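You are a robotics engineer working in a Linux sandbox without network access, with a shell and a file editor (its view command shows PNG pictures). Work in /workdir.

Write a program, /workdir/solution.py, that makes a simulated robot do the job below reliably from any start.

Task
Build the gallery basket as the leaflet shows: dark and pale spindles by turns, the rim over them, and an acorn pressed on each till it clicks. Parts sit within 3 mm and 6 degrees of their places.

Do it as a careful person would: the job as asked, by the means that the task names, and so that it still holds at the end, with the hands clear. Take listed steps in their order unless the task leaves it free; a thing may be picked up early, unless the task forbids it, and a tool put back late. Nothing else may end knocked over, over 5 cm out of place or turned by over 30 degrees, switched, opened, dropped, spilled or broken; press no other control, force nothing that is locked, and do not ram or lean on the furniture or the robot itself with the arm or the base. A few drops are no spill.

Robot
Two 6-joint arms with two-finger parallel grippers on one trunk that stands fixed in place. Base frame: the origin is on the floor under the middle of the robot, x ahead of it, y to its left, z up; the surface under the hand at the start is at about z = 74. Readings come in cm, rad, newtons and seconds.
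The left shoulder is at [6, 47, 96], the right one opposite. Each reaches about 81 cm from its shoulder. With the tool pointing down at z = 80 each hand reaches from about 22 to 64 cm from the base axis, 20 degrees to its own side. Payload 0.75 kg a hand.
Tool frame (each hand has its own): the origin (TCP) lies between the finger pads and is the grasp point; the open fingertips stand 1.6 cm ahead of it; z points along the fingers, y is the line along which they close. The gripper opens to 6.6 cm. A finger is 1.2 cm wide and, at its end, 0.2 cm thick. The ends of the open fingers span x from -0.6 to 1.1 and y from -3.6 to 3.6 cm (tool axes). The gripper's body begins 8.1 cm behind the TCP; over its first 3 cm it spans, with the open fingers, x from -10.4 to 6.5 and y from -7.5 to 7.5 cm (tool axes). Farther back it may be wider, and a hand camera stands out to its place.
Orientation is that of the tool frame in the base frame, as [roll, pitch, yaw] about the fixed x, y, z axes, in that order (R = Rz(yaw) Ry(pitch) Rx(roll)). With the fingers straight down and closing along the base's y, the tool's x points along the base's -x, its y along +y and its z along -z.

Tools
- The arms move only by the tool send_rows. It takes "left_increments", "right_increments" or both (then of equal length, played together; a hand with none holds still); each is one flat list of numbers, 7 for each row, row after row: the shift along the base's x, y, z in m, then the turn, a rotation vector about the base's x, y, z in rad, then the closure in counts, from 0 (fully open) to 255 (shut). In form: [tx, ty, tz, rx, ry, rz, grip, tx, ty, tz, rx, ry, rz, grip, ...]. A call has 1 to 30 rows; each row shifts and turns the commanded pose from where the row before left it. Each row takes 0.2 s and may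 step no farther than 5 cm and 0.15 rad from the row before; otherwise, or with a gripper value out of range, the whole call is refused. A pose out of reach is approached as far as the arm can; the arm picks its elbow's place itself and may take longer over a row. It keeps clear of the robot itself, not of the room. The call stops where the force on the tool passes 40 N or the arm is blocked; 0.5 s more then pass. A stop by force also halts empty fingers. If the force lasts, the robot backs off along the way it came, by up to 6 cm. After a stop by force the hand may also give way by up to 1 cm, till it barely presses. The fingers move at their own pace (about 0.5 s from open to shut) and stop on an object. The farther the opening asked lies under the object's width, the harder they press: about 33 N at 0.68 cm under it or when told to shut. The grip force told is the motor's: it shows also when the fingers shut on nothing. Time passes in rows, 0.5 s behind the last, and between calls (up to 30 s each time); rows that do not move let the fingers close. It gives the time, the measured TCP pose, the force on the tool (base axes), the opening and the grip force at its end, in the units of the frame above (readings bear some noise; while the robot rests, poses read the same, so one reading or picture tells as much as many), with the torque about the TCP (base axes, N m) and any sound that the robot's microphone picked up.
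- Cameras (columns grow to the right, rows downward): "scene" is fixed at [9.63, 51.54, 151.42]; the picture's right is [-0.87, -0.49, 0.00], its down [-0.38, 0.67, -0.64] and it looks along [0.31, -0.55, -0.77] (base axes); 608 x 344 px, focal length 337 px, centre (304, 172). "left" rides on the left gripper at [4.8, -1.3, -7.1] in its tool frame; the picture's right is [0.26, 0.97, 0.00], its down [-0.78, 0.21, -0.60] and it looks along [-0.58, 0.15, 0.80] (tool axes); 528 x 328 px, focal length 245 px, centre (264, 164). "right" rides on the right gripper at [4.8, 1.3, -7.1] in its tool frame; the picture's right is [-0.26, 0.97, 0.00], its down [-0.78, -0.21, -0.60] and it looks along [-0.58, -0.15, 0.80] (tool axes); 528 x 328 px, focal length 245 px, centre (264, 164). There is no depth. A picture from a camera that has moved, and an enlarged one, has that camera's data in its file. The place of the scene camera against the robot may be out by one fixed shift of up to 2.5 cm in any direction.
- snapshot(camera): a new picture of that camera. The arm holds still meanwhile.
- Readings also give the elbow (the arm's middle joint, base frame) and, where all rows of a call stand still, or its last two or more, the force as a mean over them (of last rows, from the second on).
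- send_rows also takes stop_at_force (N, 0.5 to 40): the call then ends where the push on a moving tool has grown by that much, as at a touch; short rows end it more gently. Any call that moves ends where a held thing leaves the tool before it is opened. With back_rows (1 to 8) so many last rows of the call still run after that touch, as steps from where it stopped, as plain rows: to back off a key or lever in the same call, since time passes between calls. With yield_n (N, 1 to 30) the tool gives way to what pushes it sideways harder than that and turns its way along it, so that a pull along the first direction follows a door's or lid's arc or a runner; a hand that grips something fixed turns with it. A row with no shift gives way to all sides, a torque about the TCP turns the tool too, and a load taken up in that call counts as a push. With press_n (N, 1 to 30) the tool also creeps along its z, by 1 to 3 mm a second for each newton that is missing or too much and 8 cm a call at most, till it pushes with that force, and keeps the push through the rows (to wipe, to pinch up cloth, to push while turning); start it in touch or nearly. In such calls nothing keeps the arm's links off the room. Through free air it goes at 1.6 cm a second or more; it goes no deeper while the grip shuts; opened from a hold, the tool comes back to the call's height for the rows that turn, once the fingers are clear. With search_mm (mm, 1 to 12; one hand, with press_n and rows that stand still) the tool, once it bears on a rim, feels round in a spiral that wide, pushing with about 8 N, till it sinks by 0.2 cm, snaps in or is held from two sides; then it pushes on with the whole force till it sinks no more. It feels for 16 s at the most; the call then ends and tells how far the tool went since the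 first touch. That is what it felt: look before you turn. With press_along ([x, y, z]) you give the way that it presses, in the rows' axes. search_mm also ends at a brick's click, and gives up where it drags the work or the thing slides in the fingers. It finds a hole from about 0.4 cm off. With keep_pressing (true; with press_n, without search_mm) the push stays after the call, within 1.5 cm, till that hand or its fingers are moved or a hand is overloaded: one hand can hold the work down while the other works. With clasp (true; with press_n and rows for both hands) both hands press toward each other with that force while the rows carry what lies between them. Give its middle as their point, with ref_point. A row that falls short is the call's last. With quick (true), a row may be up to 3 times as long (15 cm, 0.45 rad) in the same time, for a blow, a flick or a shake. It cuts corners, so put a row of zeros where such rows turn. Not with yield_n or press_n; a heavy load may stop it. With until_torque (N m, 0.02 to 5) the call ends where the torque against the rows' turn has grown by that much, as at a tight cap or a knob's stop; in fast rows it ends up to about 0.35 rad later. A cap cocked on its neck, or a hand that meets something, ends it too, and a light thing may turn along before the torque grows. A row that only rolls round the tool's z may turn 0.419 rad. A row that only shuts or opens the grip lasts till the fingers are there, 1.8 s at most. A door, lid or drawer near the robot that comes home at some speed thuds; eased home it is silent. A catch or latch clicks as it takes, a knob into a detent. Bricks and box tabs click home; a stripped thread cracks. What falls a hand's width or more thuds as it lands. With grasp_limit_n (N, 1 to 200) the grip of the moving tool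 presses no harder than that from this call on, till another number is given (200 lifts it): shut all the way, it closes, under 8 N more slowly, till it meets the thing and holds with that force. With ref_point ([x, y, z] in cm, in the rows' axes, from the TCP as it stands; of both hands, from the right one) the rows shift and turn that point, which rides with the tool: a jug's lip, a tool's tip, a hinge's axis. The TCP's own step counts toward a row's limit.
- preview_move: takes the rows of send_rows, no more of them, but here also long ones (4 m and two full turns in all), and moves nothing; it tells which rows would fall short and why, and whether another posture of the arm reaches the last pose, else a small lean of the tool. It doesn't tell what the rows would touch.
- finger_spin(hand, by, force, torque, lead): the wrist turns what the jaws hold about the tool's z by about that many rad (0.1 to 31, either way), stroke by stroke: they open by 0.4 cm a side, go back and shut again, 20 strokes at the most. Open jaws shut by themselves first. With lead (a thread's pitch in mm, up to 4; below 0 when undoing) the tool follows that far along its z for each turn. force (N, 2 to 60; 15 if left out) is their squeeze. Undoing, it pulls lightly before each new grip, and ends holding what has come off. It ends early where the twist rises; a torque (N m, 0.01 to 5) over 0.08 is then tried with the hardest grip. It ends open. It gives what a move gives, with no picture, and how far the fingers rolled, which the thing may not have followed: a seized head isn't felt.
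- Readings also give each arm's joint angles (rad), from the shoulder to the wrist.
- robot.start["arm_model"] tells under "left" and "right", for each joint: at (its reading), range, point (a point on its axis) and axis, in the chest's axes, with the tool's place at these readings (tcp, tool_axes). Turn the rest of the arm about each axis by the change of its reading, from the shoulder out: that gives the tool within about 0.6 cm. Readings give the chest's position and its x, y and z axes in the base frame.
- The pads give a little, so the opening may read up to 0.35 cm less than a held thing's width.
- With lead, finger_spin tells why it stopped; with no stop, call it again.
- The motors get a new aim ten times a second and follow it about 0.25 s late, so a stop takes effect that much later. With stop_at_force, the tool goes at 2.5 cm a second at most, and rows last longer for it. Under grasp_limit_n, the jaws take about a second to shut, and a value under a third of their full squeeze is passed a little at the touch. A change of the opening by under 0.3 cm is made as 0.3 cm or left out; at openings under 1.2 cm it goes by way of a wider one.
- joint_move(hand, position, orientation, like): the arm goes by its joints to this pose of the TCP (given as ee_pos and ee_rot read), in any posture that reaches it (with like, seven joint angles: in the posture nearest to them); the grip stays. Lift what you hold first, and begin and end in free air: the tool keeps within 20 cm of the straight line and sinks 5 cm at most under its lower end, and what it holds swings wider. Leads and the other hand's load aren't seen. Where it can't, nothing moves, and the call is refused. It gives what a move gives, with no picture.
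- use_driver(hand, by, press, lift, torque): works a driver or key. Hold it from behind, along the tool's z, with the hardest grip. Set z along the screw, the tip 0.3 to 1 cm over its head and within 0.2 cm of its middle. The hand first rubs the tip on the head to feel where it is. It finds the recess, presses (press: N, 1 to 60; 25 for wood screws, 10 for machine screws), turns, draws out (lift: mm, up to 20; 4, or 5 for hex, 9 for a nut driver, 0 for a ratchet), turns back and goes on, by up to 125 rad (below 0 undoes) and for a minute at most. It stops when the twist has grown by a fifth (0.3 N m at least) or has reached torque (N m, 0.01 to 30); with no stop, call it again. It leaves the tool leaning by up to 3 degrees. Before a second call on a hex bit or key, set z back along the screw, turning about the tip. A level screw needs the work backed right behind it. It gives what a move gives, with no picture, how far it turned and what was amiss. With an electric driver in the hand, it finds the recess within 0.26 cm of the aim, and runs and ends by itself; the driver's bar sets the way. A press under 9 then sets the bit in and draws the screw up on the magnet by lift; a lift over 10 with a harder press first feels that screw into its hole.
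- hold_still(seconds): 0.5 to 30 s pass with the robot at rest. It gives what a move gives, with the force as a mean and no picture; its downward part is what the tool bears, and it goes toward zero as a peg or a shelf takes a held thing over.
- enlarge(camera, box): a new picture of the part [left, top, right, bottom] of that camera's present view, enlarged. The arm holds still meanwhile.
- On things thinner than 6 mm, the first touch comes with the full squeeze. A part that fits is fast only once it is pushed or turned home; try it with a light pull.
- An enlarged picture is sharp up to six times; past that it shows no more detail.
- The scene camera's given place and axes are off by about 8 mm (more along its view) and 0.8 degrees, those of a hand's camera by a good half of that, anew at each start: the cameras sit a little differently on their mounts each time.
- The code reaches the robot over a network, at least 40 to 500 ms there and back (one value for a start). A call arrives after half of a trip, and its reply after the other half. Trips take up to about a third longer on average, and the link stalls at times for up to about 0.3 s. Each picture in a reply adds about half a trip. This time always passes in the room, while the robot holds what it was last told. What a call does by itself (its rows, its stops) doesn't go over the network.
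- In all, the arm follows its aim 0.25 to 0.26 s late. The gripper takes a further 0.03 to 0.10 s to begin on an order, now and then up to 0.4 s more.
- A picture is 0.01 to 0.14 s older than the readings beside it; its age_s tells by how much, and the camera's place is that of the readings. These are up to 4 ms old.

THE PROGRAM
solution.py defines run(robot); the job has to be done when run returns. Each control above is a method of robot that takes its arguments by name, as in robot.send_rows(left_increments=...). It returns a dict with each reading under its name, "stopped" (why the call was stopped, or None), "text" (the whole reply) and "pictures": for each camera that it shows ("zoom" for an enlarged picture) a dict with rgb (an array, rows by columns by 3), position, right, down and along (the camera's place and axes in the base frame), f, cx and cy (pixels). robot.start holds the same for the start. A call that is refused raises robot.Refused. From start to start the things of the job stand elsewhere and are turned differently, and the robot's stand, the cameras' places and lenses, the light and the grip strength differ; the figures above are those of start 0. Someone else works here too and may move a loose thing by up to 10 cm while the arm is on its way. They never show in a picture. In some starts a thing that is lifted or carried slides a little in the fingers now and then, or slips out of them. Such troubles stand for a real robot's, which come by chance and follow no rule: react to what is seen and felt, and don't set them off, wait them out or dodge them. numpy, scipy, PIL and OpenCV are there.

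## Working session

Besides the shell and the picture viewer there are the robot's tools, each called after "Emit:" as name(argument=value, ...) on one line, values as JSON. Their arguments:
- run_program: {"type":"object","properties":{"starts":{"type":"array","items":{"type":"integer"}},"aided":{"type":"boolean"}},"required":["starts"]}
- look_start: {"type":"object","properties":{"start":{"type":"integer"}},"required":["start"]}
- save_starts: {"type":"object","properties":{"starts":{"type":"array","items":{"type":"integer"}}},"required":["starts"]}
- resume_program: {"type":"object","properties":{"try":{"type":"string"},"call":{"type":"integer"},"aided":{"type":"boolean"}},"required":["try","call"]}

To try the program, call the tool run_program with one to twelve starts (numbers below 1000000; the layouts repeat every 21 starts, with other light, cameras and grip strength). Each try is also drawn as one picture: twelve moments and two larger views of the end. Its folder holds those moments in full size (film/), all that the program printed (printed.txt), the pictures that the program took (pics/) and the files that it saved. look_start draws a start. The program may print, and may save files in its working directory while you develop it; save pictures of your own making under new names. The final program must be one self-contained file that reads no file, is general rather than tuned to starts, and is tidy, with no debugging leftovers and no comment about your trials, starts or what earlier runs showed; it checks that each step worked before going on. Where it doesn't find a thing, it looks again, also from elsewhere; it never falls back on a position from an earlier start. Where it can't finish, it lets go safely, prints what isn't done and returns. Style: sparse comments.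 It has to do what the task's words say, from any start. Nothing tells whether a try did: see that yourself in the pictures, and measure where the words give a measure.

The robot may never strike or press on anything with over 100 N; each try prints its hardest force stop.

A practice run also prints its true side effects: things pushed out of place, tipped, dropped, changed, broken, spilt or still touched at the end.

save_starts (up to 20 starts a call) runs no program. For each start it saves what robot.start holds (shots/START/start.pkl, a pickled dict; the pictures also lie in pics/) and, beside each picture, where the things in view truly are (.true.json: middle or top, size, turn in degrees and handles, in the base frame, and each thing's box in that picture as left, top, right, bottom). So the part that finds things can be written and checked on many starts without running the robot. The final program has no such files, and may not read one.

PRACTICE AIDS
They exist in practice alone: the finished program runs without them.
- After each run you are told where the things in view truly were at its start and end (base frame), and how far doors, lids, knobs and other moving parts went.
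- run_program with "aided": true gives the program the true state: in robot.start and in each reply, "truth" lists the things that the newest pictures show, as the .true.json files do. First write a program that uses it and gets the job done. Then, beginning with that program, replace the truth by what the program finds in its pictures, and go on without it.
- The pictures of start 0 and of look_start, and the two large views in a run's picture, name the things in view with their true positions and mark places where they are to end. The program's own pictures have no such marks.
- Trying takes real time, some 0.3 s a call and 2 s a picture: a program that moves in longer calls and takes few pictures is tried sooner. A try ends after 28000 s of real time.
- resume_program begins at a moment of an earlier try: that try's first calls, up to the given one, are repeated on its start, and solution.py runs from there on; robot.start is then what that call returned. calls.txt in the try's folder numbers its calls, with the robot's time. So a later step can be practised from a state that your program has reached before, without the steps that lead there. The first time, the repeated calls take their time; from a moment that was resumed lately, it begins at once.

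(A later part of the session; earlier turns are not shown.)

```bash
cd /workdir && ls && wc -l src/*.py exp/*.py && cat src/10_geometry.py src/30_arm.py
```

```text
build.sh
exp
log.txt
pics
runs
shots
solution.py
src
start0
tile.py
tmp
   158 src/10_geometry.py
   327 src/20_vision.py
   250 src/30_arm.py
   125 src/35_room.py
   255 src/40_hands.py
   236 src/50_job.py
    23 exp/a1.py
    47 exp/a2.py
    50 exp/a3.py
    33 exp/a4.py
    25 exp/a5.py
    19 exp/a6.py
    27 exp/a7.py
    13 exp/a8.py
    15 exp/a9.py
    55 exp/base.py
    38 exp/dev.py
    12 exp/e1.py
    28 exp/e10.py
    25 exp/e2.py
    35 exp/e3.py
    41 exp/e4.py
    42 exp/e5.py
    71 exp/e6.py
    38 exp/e7.py
    73 exp/e8.py
    27 exp/e9.py
    51 exp/fit0.py
    23 exp/j1.py
    63 exp/job0.py
    28 exp/job1.py
    29 exp/k1.py
    37 exp/lib1.py
    17 exp/m1.py
    11 exp/m10.py
    12 exp/m2.py
    13 exp/m3.py
     8 exp/m4.py
    25 exp/m5.py
    54 exp/m6.py
    24 exp/m7.py
    19 exp/m8.py
    28 exp/m9.py
    44 exp/off.py
    16 exp/p1.py
    16 exp/plot.py
    16 exp/r1.py
    55 exp/rp.py
    20 exp/show.py
    15 exp/t1.py
    11 exp/t2.py
  2723 total
"""Builds the gallery basket with two soft arms and their hand cameras. Lengths are in cm."""
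import cv2
import numpy as np
from scipy import ndimage
from scipy.spatial.transform import Rotation

TABLE = 74.0
X, Y, UP = np.eye(3)

DISH_TOP, DISH_R, DISH_FLOOR, RECESS_R, HOLE_CIRCLE = 1.8, 9.2, 0.9, 6.55, 7.75
RIM_TOP, RIM_IN, RIM_OUT = 1.2, 6.55, 8.95
RACK_TOP, TENON, COLLAR = 2.0, 1.1, 7.4
TIP = np.array([0.25, 0.0, 1.6])


class Trouble(Exception):
    """A step did not work out."""


# Poses are 4 x 4 matrices; a twist is a shift followed by a rotation vector.

def rot(v):
    return cv2.Rodrigues(np.array(v, float))[0]


def rotvec(R):
    return Rotation.from_matrix(R).as_rotvec()


def pose(p=(0, 0, 0), R=np.eye(3)):
    T = np.eye(4)
    T[:3, :3], T[:3, 3] = R, p
    return T


def inv(T):
    return pose(-T[:3, 3] @ T[:3, :3], T[:3, :3].T)


def apply(T, P):
    return np.asarray(P, float) @ T[:3, :3].T + T[:3, 3]


def nudge(T, twist):
    return pose(T[:3, 3] + twist[:3], rot(twist[3:]) @ T[:3, :3])


def between(A, B):
    return np.r_[B[:3, 3] - A[:3, 3], rotvec(B[:3, :3] @ A[:3, :3].T)]


def shifted(T, d):
    return pose(T[:3, 3] + d, T[:3, :3])


def on_table(x, y, yaw=0.0, height=0.0):
    return pose((x, y, TABLE + height), rot(UP * yaw))


def unit(v):
    return v / (np.linalg.norm(v, axis=-1, keepdims=True) + 1e-12)


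def heading(v):
    return np.arctan2(v[1], v[0])


def toward(angle):
    return np.array([np.cos(angle), np.sin(angle), 0.0])


def wrap(angle, period=2 * np.pi):
    return (angle + period / 2) % period - period / 2


def gap(a, b):
    return np.linalg.norm(np.asarray(a)[..., :2] - np.asarray(b)[..., :2], axis=-1)


def turn_onto(a, b):
    axis = np.cross(a, b)
    return rot(unit(axis) * np.arctan2(np.linalg.norm(axis), a @ b))


def circle(r, z, n):
    a = np.arange(n) * 2 * np.pi / n
    return np.c_[r * np.cos(a), r * np.sin(a), np.full(n, z)]


def hand_axes(azimuth, tilt):
    """Fingers down, leaning by tilt toward azimuth; the camera is on the side behind."""
    return rot(UP * azimuth) @ rot(-Y * tilt) @ np.diag([-1.0, 1.0, -1.0])


def tip_pose(tip, R):
    return pose(np.asarray(tip, float) - R @ TIP, R)


def read_pose(reply, side):
    return pose(reply[side + "_ee_pos"], Rotation.from_euler("xyz", reply[side + "_ee_rot"]).as_matrix())


def camera_pose(picture):
    axes = np.array([picture["right"], picture["down"], picture["along"]], float).T
    return pose(picture["position"], Rotation.from_matrix(axes).as_matrix())


class Chain:
    """Kinematics in the joints waist, shoulder, elbow, forearm roll, wrist pitch, wrist roll."""

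    FLANGE = np.array([[0.0, 0.0, 1.0], [0.0, 1.0, 0.0], [-1.0, 0.0, 0.0]])

    def __init__(self, start, side):
        model, used = start["arm_model"][side], [0, 1, 3, 4, 5, 6]
        points, chest = np.array(model["point"])[used], np.array(start["chest position"], float)
        self.shoulder = chest + points[1]
        self.upper, self.fore, self.hand = (np.linalg.norm(a - b) for a, b in (
            (points[2], points[1]), (points[4], points[2]), (np.array(model["tcp"]), points[4])))
        axes = Rotation.from_matrix(np.array(model["tool_axes"]).T).as_matrix()
        q = self.ik(pose(chest + model["tcp"], axes), np.zeros(6))
        self.limits = np.array(model["range"])[used]
        self.limits[1:3] += (q - np.array(model["at"])[used])[1:3, None]

    def fk(self, q, full=False):
        waist = rot(UP * q[0])
        fore = waist @ rot(Y * (q[1] + q[2] - np.pi / 2))
        rolled = fore @ rot(X * q[3])
        R = rolled @ rot(Y * q[4]) @ rot(X * q[5]) @ self.FLANGE
        elbow = self.shoulder + self.upper * (waist[:, 0] * np.sin(q[1]) + UP * np.cos(q[1]))
        wrist = elbow + self.fore * fore[:, 0]
        T = pose(wrist + self.hand * R[:, 2], R)
        if not full:
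            return T
        axes = np.array([UP, waist[:, 1], waist[:, 1], fore[:, 0], rolled[:, 1], R[:, 2]])
        return T, axes, np.array([self.shoulder, self.shoulder, elbow, wrist, wrist, wrist])

    def jacobian(self, q, point):
        _, axes, points = self.fk(q, True)
        return np.vstack([np.cross(axes, point - points).T, axes.T])

    def ik(self, T, near):
        d = T[:3, 3] - self.hand * T[:3, 2] - self.shoulder
        reach = np.linalg.norm(d)
        bend = np.arccos(np.clip((reach ** 2 - self.upper ** 2 - self.fore ** 2) / (2 * self.upper * self.fore), -1, 1))
        lean = np.arctan2(np.hypot(d[0], d[1]), d[2]) - np.arctan2(
            self.fore * np.sin(bend), self.upper + self.fore * np.cos(bend))
        W = (rot(UP * heading(d)) @ rot(Y * (lean + bend - np.pi / 2))).T @ T[:3, :3] @ self.FLANGE.T
        rolls = np.array([np.arctan2(W[1, 0], -W[2, 0]), np.arctan2(W[0, 1], W[0, 2])])
        pitch = np.arccos(np.clip(W[0, 0], -1, 1))
        if abs(wrap(rolls[0] - near[3])) > 2.4:
            rolls, pitch = rolls + np.pi, -pitch
        rolls = near[[3, 5]] + wrap(rolls - near[[3, 5]])
        return np.array([heading(d), lean, bend, rolls[0], pitch, rolls[1]])

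    def comfort(self, q):
        """How far (rad) a posture is from joint limits, a stretched elbow and a straight wrist."""
        return min((q - self.limits[:, 0]).min(), (self.limits[:, 1] - q).min(), q[2] - 0.25, q[4] - 0.15,
                   1.75 - abs(q[3]))


OPEN = 6.6

# Doubt about an arm's errors: joint zeros, sag of four joints, base shift, camera shift and camera turn.
ERROR_SPREAD = np.r_[0.03, 0.02, 0.02, 0.03, 0.03, 0.05, 0.005, 0.005, 0.006, 0.006, 0.1, 0.1, 0.3,
                     0.4, 0.4, 0.9, 0.007, 0.007, 0.007]
JOINT_STIFFNESS = np.array([4300, 26000, 22000, 1000, 3700, 1000])  # N cm per rad


class Arm:
    """One arm. Poses given to it are true poses; it corrects them for its estimated errors."""

    def __init__(self, robot, side):
        self.robot, self.side, self.reply = robot, side, robot.start
        self.sign = 1 if side == "left" else -1
        self.chain = Chain(robot.start, side)
        self.base = self.chain.shoulder
        self.mount = inv(read_pose(robot.start, side)) @ camera_pose(robot.start["pictures"][side])
        self.lens = robot.start["pictures"][side]
        self.errors = np.zeros(len(ERROR_SPREAD))
        self.q = self.chain.ik(read_pose(robot.start, side), np.zeros(6))
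        self.aim, self.slack, self.grip, self.casts = self.q.copy(), 0.0, 0, []
        self.load, self.hold, self.width, self.parked = None, None, 0.0, False

    def sag(self, q):
        T, axes, points = self.chain.fk(q, True)
        lever = (axes * np.cross(T[:3, 3] - 10 * T[:3, 2] - points, -UP)).sum(1)
        return lever[1:5] / (50, 30, 10, 10)

    def bent(self, q):
        return self.errors[:6] + np.r_[0, self.errors[6:10] * self.sag(q), 0]

    def tool(self, q=None):
        q = self.q if q is None else q
        return shifted(self.chain.fk(q + self.bent(q)), self.errors[10:13])

    def tip(self):
        return apply(self.tool(), TIP)

    def burden(self):
        return apply(self.hold, self.load.hull()) if self.load else None

    def true_mount(self):
        return self.mount @ pose(self.errors[13:16], rot(self.errors[16:19]))

    def camera(self, q):
        """The camera's pose and how it changes with the errors."""
        tool = self.tool(q)
        T = tool @ self.true_mount()
        J = self.chain.jacobian(q + self.bent(q), T[:3, 3] - self.errors[10:13])
        return T, np.hstack([J, J[:, 1:5] * self.sag(q), np.eye(6)[:, :3], np.kron(np.eye(2), (tool @ self.mount)[:3, :3])])

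    def solve(self, T, near=None):
        q = self.chain.ik(shifted(T, -self.errors[10:13]), self.q if near is None else near)
        return q - self.bent(q)

    def posture(self, T):
        return self.solve(T, np.zeros(6))

    def comfort(self, T):
        return self.chain.comfort(self.posture(T))

    def outward(self, p):
        return heading(np.asarray(p)[:2] - self.base[:2])

    @property
    def opening(self):
        return self.reply[self.side + "_grip_width"]

    @property
    def force(self):
        return np.array(self.reply.get(self.side + "_mean force", self.reply[self.side + "_wrist_force"]))

    def play(self, aims, rest=0, **options):
        """Sends the command through these postures."""
        rows, before = [], self.chain.fk(self.aim)
        for aim in aims:
            after = self.chain.fk(aim)
            d = between(before, after)
            n = int(max(np.linalg.norm(d[:3]) / 4.9, np.linalg.norm(d[3:]) / 0.149)) + 1
            rows += [[*(d[:3] / (100 * n)), *(d[3:] / n), self.grip]] * n
            before = after
        rows += [[0] * 6 + [self.grip]] * rest
        goal = aims[-1] if len(aims) else self.aim
        for first in range(0, len(rows), 30):
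            increments = [float(v) for row in rows[first:first + 30] for v in row]
            self.reply = self.robot.send_rows(**{self.side + "_increments": increments}, **options)
            if self.reply["stopped"]:
                break
        q = self.chain.ik(read_pose(self.reply, self.side), self.q if self.reply["stopped"] else goal)
        if self.reply["stopped"]:
            goal, self.slack = q, 0.0
        else:
            self.slack = np.clip(self.slack - (goal - self.aim - q + self.q)[1], 0, self.play_band(q))
        self.q, self.aim, self.parked = q, goal.copy(), False
        if self.reply["stopped"]:
            raise Trouble("the %s arm was stopped: %s" % (self.side, self.reply["stopped"]))

    def play_band(self, q):
        """How far the shoulder's command can reverse before friction lets the joint follow."""
        return 0.035 * self.sag(q)[0]

    def follow(self, postures, gain=1.0, **options):
        """Moves through postures, carrying the present lag along and taking up the shoulder's play."""
        start, slack, aims, last = self.aim + self.slack * np.eye(6)[1], self.slack, [], self.q
        for q in postures:
            if abs(q[1] - last[1]) > 0.008:
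                slack, last = (0.0 if q[1] > last[1] else self.play_band(q)), q
            aim = start + gain * (q - self.q) - slack * np.eye(6)[1]
            aim[2] = max(aim[2], 0.05)
            aims.append(aim)
        self.play(aims, **options)

    def line(self, T, pace=3.0, **options):
        here = self.tool()
        d = between(here, T)
        n = int(max(np.linalg.norm(d[:3]) / pace, np.linalg.norm(d[3:]) / 0.12)) + 1
        postures = [self.q]
        for k in range(n):
            postures.append(self.solve(nudge(here, d * (k + 1) / n), postures[-1]))
        self.follow(postures[1:], **options)

    def rise(self, height, pace=3.0):
        self.line(shifted(self.tool(), UP * height), pace)

    def swing(self, q, **options):
        """Moves by the joints, easing in and out."""
        path = [self.chain.fk(self.q + (q - self.q) * u) for u in np.linspace(0, 1, 9)]
        steps = abs(np.array([between(a, b) for a, b in zip(path, path[1:])]))
        n = int(1.25 * 8 * max(np.linalg.norm(steps[:, :3], axis=1).max() / 4.5,
                               np.linalg.norm(steps[:, 3:], axis=1).max() / 0.14)) + 1
        speed = np.minimum(np.minimum(np.arange(n) + 0.7, n - np.arange(n) - 0.3), 2.0)
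        self.follow([self.q + (q - self.q) * u for u in np.cumsum(speed) / speed.sum()], **options)

    def settle(self, T, point=TIP, within=0.07, height=0.3, lean=0.02, tries=6):
        """Creeps onto a pose until a point that rides with the tool is in place."""
        for _ in range(tries + 1):
            miss = apply(self.tool(), point) - apply(T, point)
            good = np.hypot(*miss[:2]) < within and abs(miss[2]) < height and \
                np.linalg.norm(between(self.tool(), T)[3:]) < lean
            if good or _ == tries:
                return good
            if np.linalg.norm(miss) > 4:
                raise Trouble("the %s hand did not get to its place" % self.side)
            self.follow([self.solve(T)], gain=0.7)

    def lower(self, T, point, give=0.55):
        """Goes down onto a pose in short steps until it is there or blocked; returns the height left."""
        goal, lag = apply(T, point)[2], 0.0
        left = apply(self.tool(), point)[2] - goal
        while left > 0.1 and lag < give:
            aim = max(left - 0.5, 0)
            self.follow([self.solve(shifted(T, UP * aim))], rest=1)
            left = apply(self.tool(), point)[2] - goal
            lag = max(lag + left - aim, 0)
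            log('   lower', apply(self.tool(), point) - apply(T, point), 'lag %.2f' % lag)
        return left

    def push(self, force):
        """The change of the joints' command that presses the fingertips straight down."""
        return self.chain.jacobian(self.q, self.tip())[2] * -force / JOINT_STIFFNESS

    def fingers(self, width, **options):
        self.grip = int(round(255 * np.clip(1 - width / OPEN, 0, 1)))
        self.play([], rest=1, **options)

    def look(self, around=None, margin=0.6):
        """A picture from the hand, enlarged to frame the given points."""
        box = None
        if around is not None:
            C = apply(inv(self.tool() @ self.true_mount()), around)
            size = np.array(self.lens["rgb"].shape[1::-1], float)
            uv = (self.lens["cx"], self.lens["cy"]) + self.lens["f"] * C[:, :2] / np.maximum(C[:, 2:], 1)
            scale = self.lens["f"] / max(C[:, 2].mean(), 1)
            low, high = np.clip(uv.min(0) - margin * scale, 0, size), np.clip(uv.max(0) + margin * scale, 0, size)
            half = size / 2 * max(((high - low) / size).max(), scale / 45, 0.2)
            middle = np.clip((low + high) / 2, half, size - half)
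            if half[0] < 0.45 * size[0]:
                box = [int(round(v)) for v in (*(middle - half), *(middle + half))]
        if box:
            picture = self.robot.enlarge(camera=self.side, box=box)["pictures"]["zoom"]
        else:
            picture = self.robot.snapshot(camera=self.side)["pictures"][self.side]
        self.q = self.chain.ik(camera_pose(picture) @ inv(self.mount), self.q)
        view = View(picture, self.tool() @ self.true_mount(), self.tool(), self.opening)
        if not box:
            tone = tones(view.rgb[::4, ::4]).reshape(-1, 3)
            table = tone[likeness("table", tone) > 0.9]
            if len(table) > 1000:
                self.casts.append(np.median(table, 0) - TABLE_TONE)
        view.arm, view.q, view.cast = self, self.q, np.median(self.casts or [np.zeros(3)], 0)
        return view

    def viewpoint(self, target, R, distance, high=0.25):
        """The tool pose with these axes that shows the target above the fingertips."""
        mount = self.true_mount()
        return pose(target - R @ (mount[:3, 3] + distance * unit(mount[:3, 2] - high * mount[:3, 1])), R)


class Calibration:
    """Estimates both arms' errors from sightings of the dish and the rim on the table."""

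    def __init__(self, arms):
        self.arms, self.sightings, self.places, self.cost = arms, [], [], 0.0

    def add(self, view, fit, place=None):
        """Takes in a sighting of a known place, else of a new one; returns that place."""
        turn = np.kron(np.eye(2), view.T[:3, :3].T)
        doubt = turn @ fit.doubt @ turn.T + np.diag([0.03] * 3 + [0.002] * 3) ** 2
        seen = (view.arm, view.q, inv(view.T) @ fit.T, np.linalg.cholesky(np.linalg.inv(doubt)).T)
        errors, places = [arm.errors for arm in self.arms], self.places
        for where in ([] if place is None else [place]) + [len(places)]:
            self.places = places + [np.r_[fit.T[:2, 3], heading(fit.T[:3, 0])]] * (where == len(places))
            cost = self.solve(self.sightings + [seen + (where,)])
            if cost < self.cost + 45:
                self.sightings.append(seen + (where,))
                self.cost = cost
                return where
            for arm, old in zip(self.arms, errors):
                arm.errors = old
        self.places = places
        return place

    def solve(self, sightings):
        n = len(ERROR_SPREAD)
        for _ in range(4):
            size = 2 * n + 3 * len(self.places)
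            rows = [np.eye(size)[:2 * n] / np.tile(ERROR_SPREAD, 2)[:, None]]
            misses = [-arm.errors / ERROR_SPREAD for arm in self.arms]
            for arm, q, relative, weight, place in sightings:
                camera, J = arm.camera(q)
                seen, (x, y, yaw) = camera @ relative, self.places[place]
                yaw = heading(seen[:3, 0]) + wrap(yaw - heading(seen[:3, 0]), np.pi / 4)
                J[:3] += np.cross(J[3:].T, seen[:3, 3] - camera[:3, 3]).T
                row, first = np.zeros((6, size)), n * self.arms.index(arm)
                row[:, first:first + n] = J
                row[[0, 1, 5], 2 * n + 3 * place + np.arange(3)] = -1
                weight = weight @ np.kron(np.eye(2), camera[:3, :3].T)
                rows.append(weight @ row)
                misses.append(weight @ between(seen, on_table(x, y, yaw)))
            A, b = np.vstack(rows), np.concatenate(misses)
            step = np.linalg.solve(A.T @ A + 1e-9 * np.eye(size), A.T @ b)
            for k, arm in enumerate(self.arms):
                arm.errors = arm.errors + step[k * n:(k + 1) * n]
            self.places = [place + d for place, d in zip(self.places, step[2 * n:].reshape(-1, 3))]
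        return ((A @ step - b) ** 2).sum()

    def where(self, place):
        return on_table(*self.places[place])
```

```bash
cd /workdir && cat src/20_vision.py
```

```text
# Turned parts as (radius, height) outlines, from the foot up.

DISH = np.array([(0, 0), (8.95, 0), (9.2, 0.25), (9.2, 1.55), (8.95, 1.8), (0, 1.8)])
RIM = np.array([(6.75, 0), (8.75, 0), (8.95, 0.2), (8.95, 1.0), (8.75, 1.2), (6.75, 1.2), (6.55, 1.0), (6.55, 0.2),
                (6.75, 0), (8.75, 0)])
ACORN = np.array([(0, 0), (0.8, 0), (0.94, 0.16), (0.94, 0.91), (0.82, 1.0), (0.84, 1.31), (0.7, 1.72), (0.55, 2.0),
                  (0.2, 2.25), (0, 2.39)])
SPINDLE = np.array([(0, 0), (0.27, 0), (0.39, 0.12), (0.39, 1.1), (0.74, 1.1), (0.74, 1.52), (0.52, 1.72), (0.66, 1.92),
                    (0.57, 2.27), (0.8, 2.85), (0.85, 3.12), (0.75, 4.11), (0.6, 5.21), (0.49, 6.0), (0.67, 6.41),
                    (0.58, 6.72), (0.74, 6.91), (0.74, 7.33), (0.39, 7.4), (0.39, 9.38), (0.27, 9.5), (0, 9.5)])
TABLE_TONE = np.array([-0.295, -0.19, 4.8])
HOLES = circle(HOLE_CIRCLE, 0.0, 8)

# Cross-sections of a finger: height along the tool, x from, x to, y from, y to (y beyond the jaw's opening).
FINGER = np.array([(1.6, -0.3, 0.85, 0.0, 0.3), (-4.6, -2.6, 2.4, 0.55, 2.5), (-6.6, -2.8, 2.6, 0.65, 2.7)])

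# Kinds of edge: colour mix that falls outward across it (None: any change), colour inside, colour outside.
EDGES = {"wood": ((1, 0, -1), "wood", "table"), "hole": ((-1, 0, 0), None, "wood"),
         "acorn": ((1, -1.3, 0), "reddish", None), "pale": (None, "pale", None), "dark": (None, "dark", None)}


def above(x, level, soft):
    return np.clip(0.5 + (x - level) / (2 * soft), 0, 1)


def tones(rgb):
    """Red against green, green against blue, and lightness."""
    return np.log(rgb + 4.0) @ np.array([[1, 0, 1 / 3], [-1, 1, 1 / 3], [0, -1, 1 / 3]])


def likeness(name, tone):
    a, b, light = np.moveaxis(tone, -1, 0)
    if name == "table":
        return above(-a - b, 0.25, 0.1)
    if name == "finger":
        return above(-light, -4.3, 0.15) * above(-abs(a + b), -0.3, 0.08)
    if name == "paper":
        return above(light, 4.9, 0.1) * above(-abs(a), -0.1, 0.04) * above(-abs(b), -0.13, 0.04)
    if name == "pale":
        return above(b, 0.2, 0.04) * above(b - a, 0.07, 0.04) * above(-a, -0.3, 0.04) * above(light, 4.1, 0.2)
    if name == "reddish":
        return above(a - b, 0.1, 0.08) * above(a, 0.08, 0.08)
    red = above(a - b, 0.27, 0.08) * above(a, 0.33, 0.08)
    if name == "wood":
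        return above(a, 0.21, 0.05) * above(b, 0.15, 0.05) * (1 - red)
    if name == "dark":
        return above(a, 0.17, 0.05) * above(b, 0.1, 0.05) * above(-light, -4.5, 0.15) * (1 - red)
    return red


class View:
    """A picture with its camera's pose and colour cast."""

    def __init__(self, picture, T, tool=None, opening=0.0, cast=0.0):
        self.rgb = np.ascontiguousarray(picture["rgb"], np.uint8)
        self.f, self.centre = picture["f"], np.array([picture["cx"], picture["cy"]]) - 0.5
        self.size = np.array(self.rgb.shape[1::-1])
        self.T, self.tool, self.opening, self.cast = T, tool, opening, cast

    @property
    def eye(self):
        return self.T[:3, 3]

    def project(self, P):
        C = (P - self.eye) @ self.T[:3, :3]
        return self.centre + self.f * C[..., :2] / np.maximum(C[..., 2:], 1e-3)

    def on_level(self, uv, z):
        uv = np.asarray(uv, float)
        d = np.concatenate([(uv - self.centre) / self.f, np.ones(uv.shape[:-1] + (1,))], -1) @ self.T[:3, :3].T
        return self.eye + d * (z - self.eye[2]) / np.minimum(d[..., 2:], -1e-3)

    def scale(self, p):
        return self.f / max((p - self.eye) @ self.T[:3, 2], 1.0)

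    def sample(self, uv):
        flat = np.clip(uv.reshape(-1, 2), -5, 5000).astype(np.float32)
        grid = np.resize(flat, (len(flat) // 1024 + 1, 1024, 2))
        out = cv2.remap(self.rgb, grid, None, cv2.INTER_LINEAR, borderMode=cv2.BORDER_REPLICATE)
        return out.reshape(-1, 3)[:len(flat)].reshape(uv.shape[:-1] + (3,)).astype(np.float32)

    def shows(self, name, rgb):
        return likeness(name, tones(rgb) - self.cast)

    def colour(self, name, P):
        return self.shows(name, self.sample(self.project(P)))

    def sees(self, P, border=2.0, margin=0.06):
        """Which points are in the picture and not behind the camera's own fingers."""
        uv = self.project(P)
        seen = ((uv > border) & (uv < self.size - 1 - border)).all(-1)
        if self.tool is None or not seen.any():
            return seen
        back = inv(self.tool)
        eye, ends = apply(back, self.eye), apply(back, P[seen])
        clear = np.ones(len(ends), bool)
        for side in (1, -1):
            start, ray = eye * (1, side, 1) - Y * self.opening / 2, (ends - eye) * (1, side, 1)
            for normals, offsets in FINGER_SOLIDS:
                slope = ray @ normals.T
                cross = (offsets + margin - normals @ start) / np.where(abs(slope) < 1e-9, 1e-9, slope)
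                enter = np.where(slope < 0, cross, 0).max(1)
                clear &= enter >= np.where(slope >= 0, cross, 0.985).min(1)
        seen[seen] = clear
        return seen


def finger_solids():
    solids = []
    for a, b in zip(FINGER, FINGER[1:]):
        normals, offsets = [UP, -UP], [a[0], -b[0]]
        for column, axis, sign in ((1, X, -1), (2, X, 1), (3, Y, -1), (4, Y, 1)):
            n = unit(sign * (axis - UP * (b[column] - a[column]) / (b[0] - a[0])))
            normals.append(n)
            offsets.append(n @ (axis * a[column] + UP * a[0]))
        solids.append((np.array(normals), np.array(offsets)))
    return solids


FINGER_SOLIDS = finger_solids()


def outline(profile, eye, step):
    """Points and outward normals on the contour of a turned part, in its own frame."""
    rho, phi = np.hypot(eye[0], eye[1]) + 1e-6, heading(eye)
    d = np.diff(profile, axis=0)
    length = np.hypot(*d.T)
    n = np.c_[d[:, 1], -d[:, 0]] / length[:, None]
    level = profile[:-1, 0] * n[:, 0] - n[:, 1] * (eye[2] - profile[:-1, 1])
    rows = []
    for i, (r, z) in enumerate(profile[:-1]):
        if abs(level[i]) < abs(n[i, 0]) * rho:
            count = max(1, round(length[i] / step))
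            along = profile[i] + d[i] * ((np.arange(count) + 0.5) / count)[:, None]
            rows.append(np.c_[along, np.tile(np.r_[np.arccos(level[i] / (n[i, 0] * rho)), n[i]], (count, 1))])
        if i and n[i - 1, 0] * n[i, 1] > n[i - 1, 1] * n[i, 0]:
            count = max(2, round(np.pi * r / step))
            a = (np.arange(count) + 0.5) * np.pi / count
            a = a[(n[i, 0] * rho * np.cos(a) > level[i]) != (n[i - 1, 0] * rho * np.cos(a) > level[i - 1])]
            e = unit(np.c_[np.full(len(a), eye[2] - z), r - rho * np.cos(a)])
            rows.append(np.c_[np.tile((r, z), (len(a), 1)), a, e * np.sign(e @ (n[i] + n[i - 1]))[:, None]])
    r, z, a, nr, nz = np.tile(np.vstack(rows), (2, 1)).T
    a = phi + a * np.repeat([1, -1], len(a) // 2)
    P, N = np.c_[r * np.cos(a), r * np.sin(a), z], np.c_[nr * np.cos(a), nr * np.sin(a), nz]
    if profile[0, 0] > 0:
        return P, N
    heights = np.arange(0.02, profile[-1, 1], 0.06)
    rise = np.where(abs(z - eye[2]) < 1e-6, 1e-6, z - eye[2])
    passing = eye[:2] + (P - eye)[:, None, :2] * ((heights - eye[2]) / rise[:, None])[..., None]
    free = (np.linalg.norm(passing, axis=2) > np.interp(heights, profile[:, 1], profile[:, 0]) - 0.015).all(1)
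    return P[free], N[free]


def bores(eye, top, radius, chamfer, which):
    """The visible edge of the dark part of chamfered holes."""
    out = circle(1.0, 0.0, 14)
    centres = np.repeat(HOLES[list(which)], len(out), 0) + UP * top
    out = np.tile(out, (len(which), 1))
    P = centres + out * radius - UP * chamfer
    ray = eye - P
    covered = np.linalg.norm(out * radius + ray * (1, 1, 0) * chamfer / np.maximum(ray[:, 2:], 0.1), axis=1) > radius + chamfer
    N = unit(np.cross(ray, np.cross(UP, out)))
    return P[~covered], (N * np.sign((N * out).sum(1))[:, None])[~covered]


def round_model(kind, holes=range(8)):
    profile, bore = (DISH, (DISH_TOP, 0.39, 0.11)) if kind == "dish" else (RIM, (RIM_TOP, 0.42, 0.15))
    return lambda eye, step: [outline(profile, eye, step) + ("wood",)] + (
        [bores(eye, *bore, holes) + ("hole",)] if len(holes) else [])


def seek_edges(view, uv, normal, kind, reach):
    """Offset (px) of the likeliest edge along each normal, and whether there is one."""
    mix, inside, outside = EDGES[kind]
    s = np.arange(-np.ceil(reach) - 3, np.ceil(reach) + 3.1, 0.5)
    line = uv[:, None] + normal[:, None] * s[:, None]
    side = normal[:, None, ::-1] * (0.8, -0.8)
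    rgb = sum(view.sample(line + k * side) for k in (-1, 0, 1)) / 3
    fall = rgb[:, 3:-7] - rgb[:, 7:-3]
    fall = np.linalg.norm(fall, axis=2) if mix is None else fall @ np.array(mix, np.float32)
    score = fall * np.exp(-0.5 * (s[5:-5] / (1.2 * reach)) ** 2)
    if inside:
        share = view.shows(inside, rgb)
        score = score * np.maximum(share[:, :-10], share[:, 2:-8])
    score = score * (view.shows(outside, rgb[:, 10:]) if outside else 1 - 0.85 * share[:, 10:])
    peak = np.zeros(fall.shape, bool)
    peak[:, 1:-1] = (fall[:, 1:-1] >= fall[:, :-2]) & (fall[:, 1:-1] > fall[:, 2:])
    rows, best = np.arange(len(uv)), np.clip((score * peak).argmax(1), 1, fall.shape[1] - 2)
    a, b, c = (fall[rows, best + k] for k in (-1, 0, 1))
    offset = s[best + 5] + 0.25 * np.clip((a - c) / np.minimum(a - 2 * b + c, -1e-6), -1, 1)
    return offset, (score * peak)[rows, best] > 7


class Fit:
    """A pose fitted to edges in some views. Spread is the doubt about the first guess, in the given axes."""

    def __init__(self, views, model, T, spread, reach, axes=np.eye(3)):
        self.T, guess = T, T
        # The seventh unknown is how far blur swells all outlines, in pixels.
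        prior = np.eye(7)
        prior[:6, :6] = np.kron(np.eye(2), axes.T) / np.array(spread, float)[:, None]
        finest = max(view.scale(T[:3, 3]) for view in views)
        reaches = [2.5, 2.5]
        while reaches[0] < reach * finest:
            reaches.insert(0, min(reaches[0] * 1.7, reach * finest))
        self.share, self.count, self.doubt = 0.0, 0, np.eye(6)
        for pixels in reaches:
            J, miss, tried = self.measure(views, model, pixels, finest)
            if len(miss) < 6:
                return
            step, pull = np.zeros(7), prior @ np.r_[between(self.T, guess), 0]
            for soft in (1.0, 0.5, 0.3, 0.2, 0.2, 0.2):
                weight = 1 / (1 + ((miss - J @ step) / (soft * pixels)) ** 2) ** 2 / (0.4 * pixels) ** 2
                information = J.T @ (J * weight[:, None]) + prior.T @ prior
                step = np.linalg.solve(information, J.T @ (weight * miss) + prior.T @ pull)
            self.T = nudge(self.T, step[:6])
        self.doubt = np.linalg.inv(information)[:6, :6]
        self.count = int((abs(miss - J @ step) < 1.0).sum())
        self.share = self.count / tried
        self.swell = step[6]  #dev

    def doubt_at(self, point):
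        """The level doubt (cm) about a point that rides along."""
        carry = np.c_[np.eye(3), np.cross(np.eye(3), point - self.T[:3, 3]).T][:2]
        return np.sqrt(np.trace(carry @ self.doubt @ carry.T))

    def measure(self, views, model, pixels, finest):
        rows, misses, tried = [np.zeros((0, 6))], [np.zeros(0)], 1
        for view in views:
            scale = view.scale(self.T[:3, 3])
            for P, N, kind in model(apply(inv(self.T), view.eye), 3.0 / scale):
                P, N = apply(self.T, P), N @ self.T[:3, :3].T
                seen = view.sees(P, border=4.0)
                if not seen.any():
                    continue
                P, N = P[seen], N[seen]
                flat = (N @ view.T[:3, :3])[:, :2]
                reach = max(2.5, pixels * scale / finest)
                if kind == "hole":
                    reach = min(reach, 0.35 * scale + 1)
                offset, found = seek_edges(view, view.project(P), unit(flat), kind, reach)
                gain = view.f / ((P - view.eye) @ view.T[:3, 2]) / np.linalg.norm(flat, axis=1)
                rows.append((np.c_[N, np.cross(P - self.T[:3, 3], N)] * gain[:, None])[found])
                misses.append(offset[found])
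                tried += len(P)
        misses = np.concatenate(misses)
        return np.c_[np.vstack(rows), np.ones(len(misses))], misses, tried


def table_grid(step, height=0.0):
    x, y = np.meshgrid(np.arange(14, 86, step), np.arange(-66, 66, step), indexing="ij")
    return np.stack([x, y, np.full(x.shape, TABLE + height)], -1)


def spot_round(view, kind):
    """Rough place of the dish or the rim lying on the table, and how well it matches."""
    grid = table_grid(0.5, 1.2)
    seen = view.sees(grid) & (gap(grid, view.eye) < 2.5 * (view.eye[2] - TABLE))
    wood, table = (view.colour(name, grid) * seen for name in ("wood", "table"))
    r = np.hypot(*np.mgrid[-13:13.1:0.5, -13:13.1:0.5])
    zones = ((r > 6.8) & (r < 8.8), (r < 5.8), (r > 10.2) & (r < 12.2))
    wanted = (wood - table, wood - table if kind == "dish" else table - wood, table - wood)
    score = np.min([cv2.filter2D(image.astype(np.float32), -1, (zone / zone.sum()).astype(np.float32))
                    for image, zone in zip(wanted, zones)], 0)
    best = np.unravel_index(ndimage.uniform_filter(score, 3).argmax(), score.shape)
    return on_table(*grid[best][:2]), score[best]


def fit_round(view, kind, T, shift, lean):
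    """Fits the dish or the rim from a rough guess, finding its turn from its holes."""
    spread = [shift] * 3 + [lean, lean, 1e-3]
    T = Fit([view], round_model(kind, ()), T, spread, min(shift * 1.5, 2.0)).T
    turns = np.radians(np.arange(-22.5, 22.5, 0.75))
    top = (DISH_TOP if kind == "dish" else RIM_TOP) - 0.15
    P = np.array([apply(T, HOLES @ rot(UP * turn).T + UP * top) for turn in turns])
    red, seen = view.sample(view.project(P))[..., 0], view.sees(P)
    shade = ((red - np.median(red, 0)) * seen).sum(1)
    return Fit([view], round_model(kind), T @ pose(R=rot(UP * turns[shade.argmin()])), spread[:5] + [0.05], 0.3)


def columns(views, kind, grid, heights):
    """How well an upright spindle would stand out from its background at each place of the grid."""
    total, count = np.zeros(grid.shape[:-1]), np.zeros(grid.shape[:-1])
    for view in views:
        side = 1.4 * unit(np.cross(grid - view.eye, UP))
        for height in heights:
            P = grid + UP * height
            seen = view.sees(P, margin=0.2)
            total += seen * view.colour(kind, P) * (1 - (view.colour(kind, P + side) + view.colour(kind, P - side)) / 2)
            count += seen
    return total / (count + 1)


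def peaks(score, grid, apart, least):
    found = []
    for i in np.argsort(-score, None)[:(score > least).sum()]:
        p = grid.reshape(-1, 3)[i]
        if all(gap(p, other) > apart for other, _ in found):
            found.append((p, score.flat[i]))
    return found


def consensus(views, name, grid):
    """The share of views in which each point shows this colour."""
    seen = np.array([view.sees(grid, margin=0.3) for view in views])
    return (seen * [view.colour(name, grid) for view in views]).sum(0) / (seen.sum(0) + 0.5)


def find_rack(views, kind):
    """The feet of four spindles of one colour that stand in a row."""
    grid = table_grid(0.5)[16:-16, 24:-16]
    score = columns(views, kind, grid, (4, 5.5, 7, 8.2, 9.5))
    steps = np.arange(4)[:, None] * 5.0
    rows = np.array([p + steps * toward(a) for p, _ in peaks(score, grid, 3.0, 0.15)[:6] for a in np.arange(0, 6.28, 0.02)])
    if not len(rows):
        return None
    votes = ndimage.map_coordinates(score, (2 * (rows - grid[0, 0])).T[:2], order=1)
    best = (votes.sum(0) + votes.min(0)).argmax()
    log('rack', kind, votes[:, best], rows[best][[0, 3], :2].ravel())
    return rows[best] if np.sort(votes[:, best])[1] > 0.2 else None


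def find_acorns(views):
    grid = table_grid(0.4, 0.9)
    return peaks(ndimage.uniform_filter(consensus(views, "acorn", grid), 3), grid, 2.0, 0.4)
```

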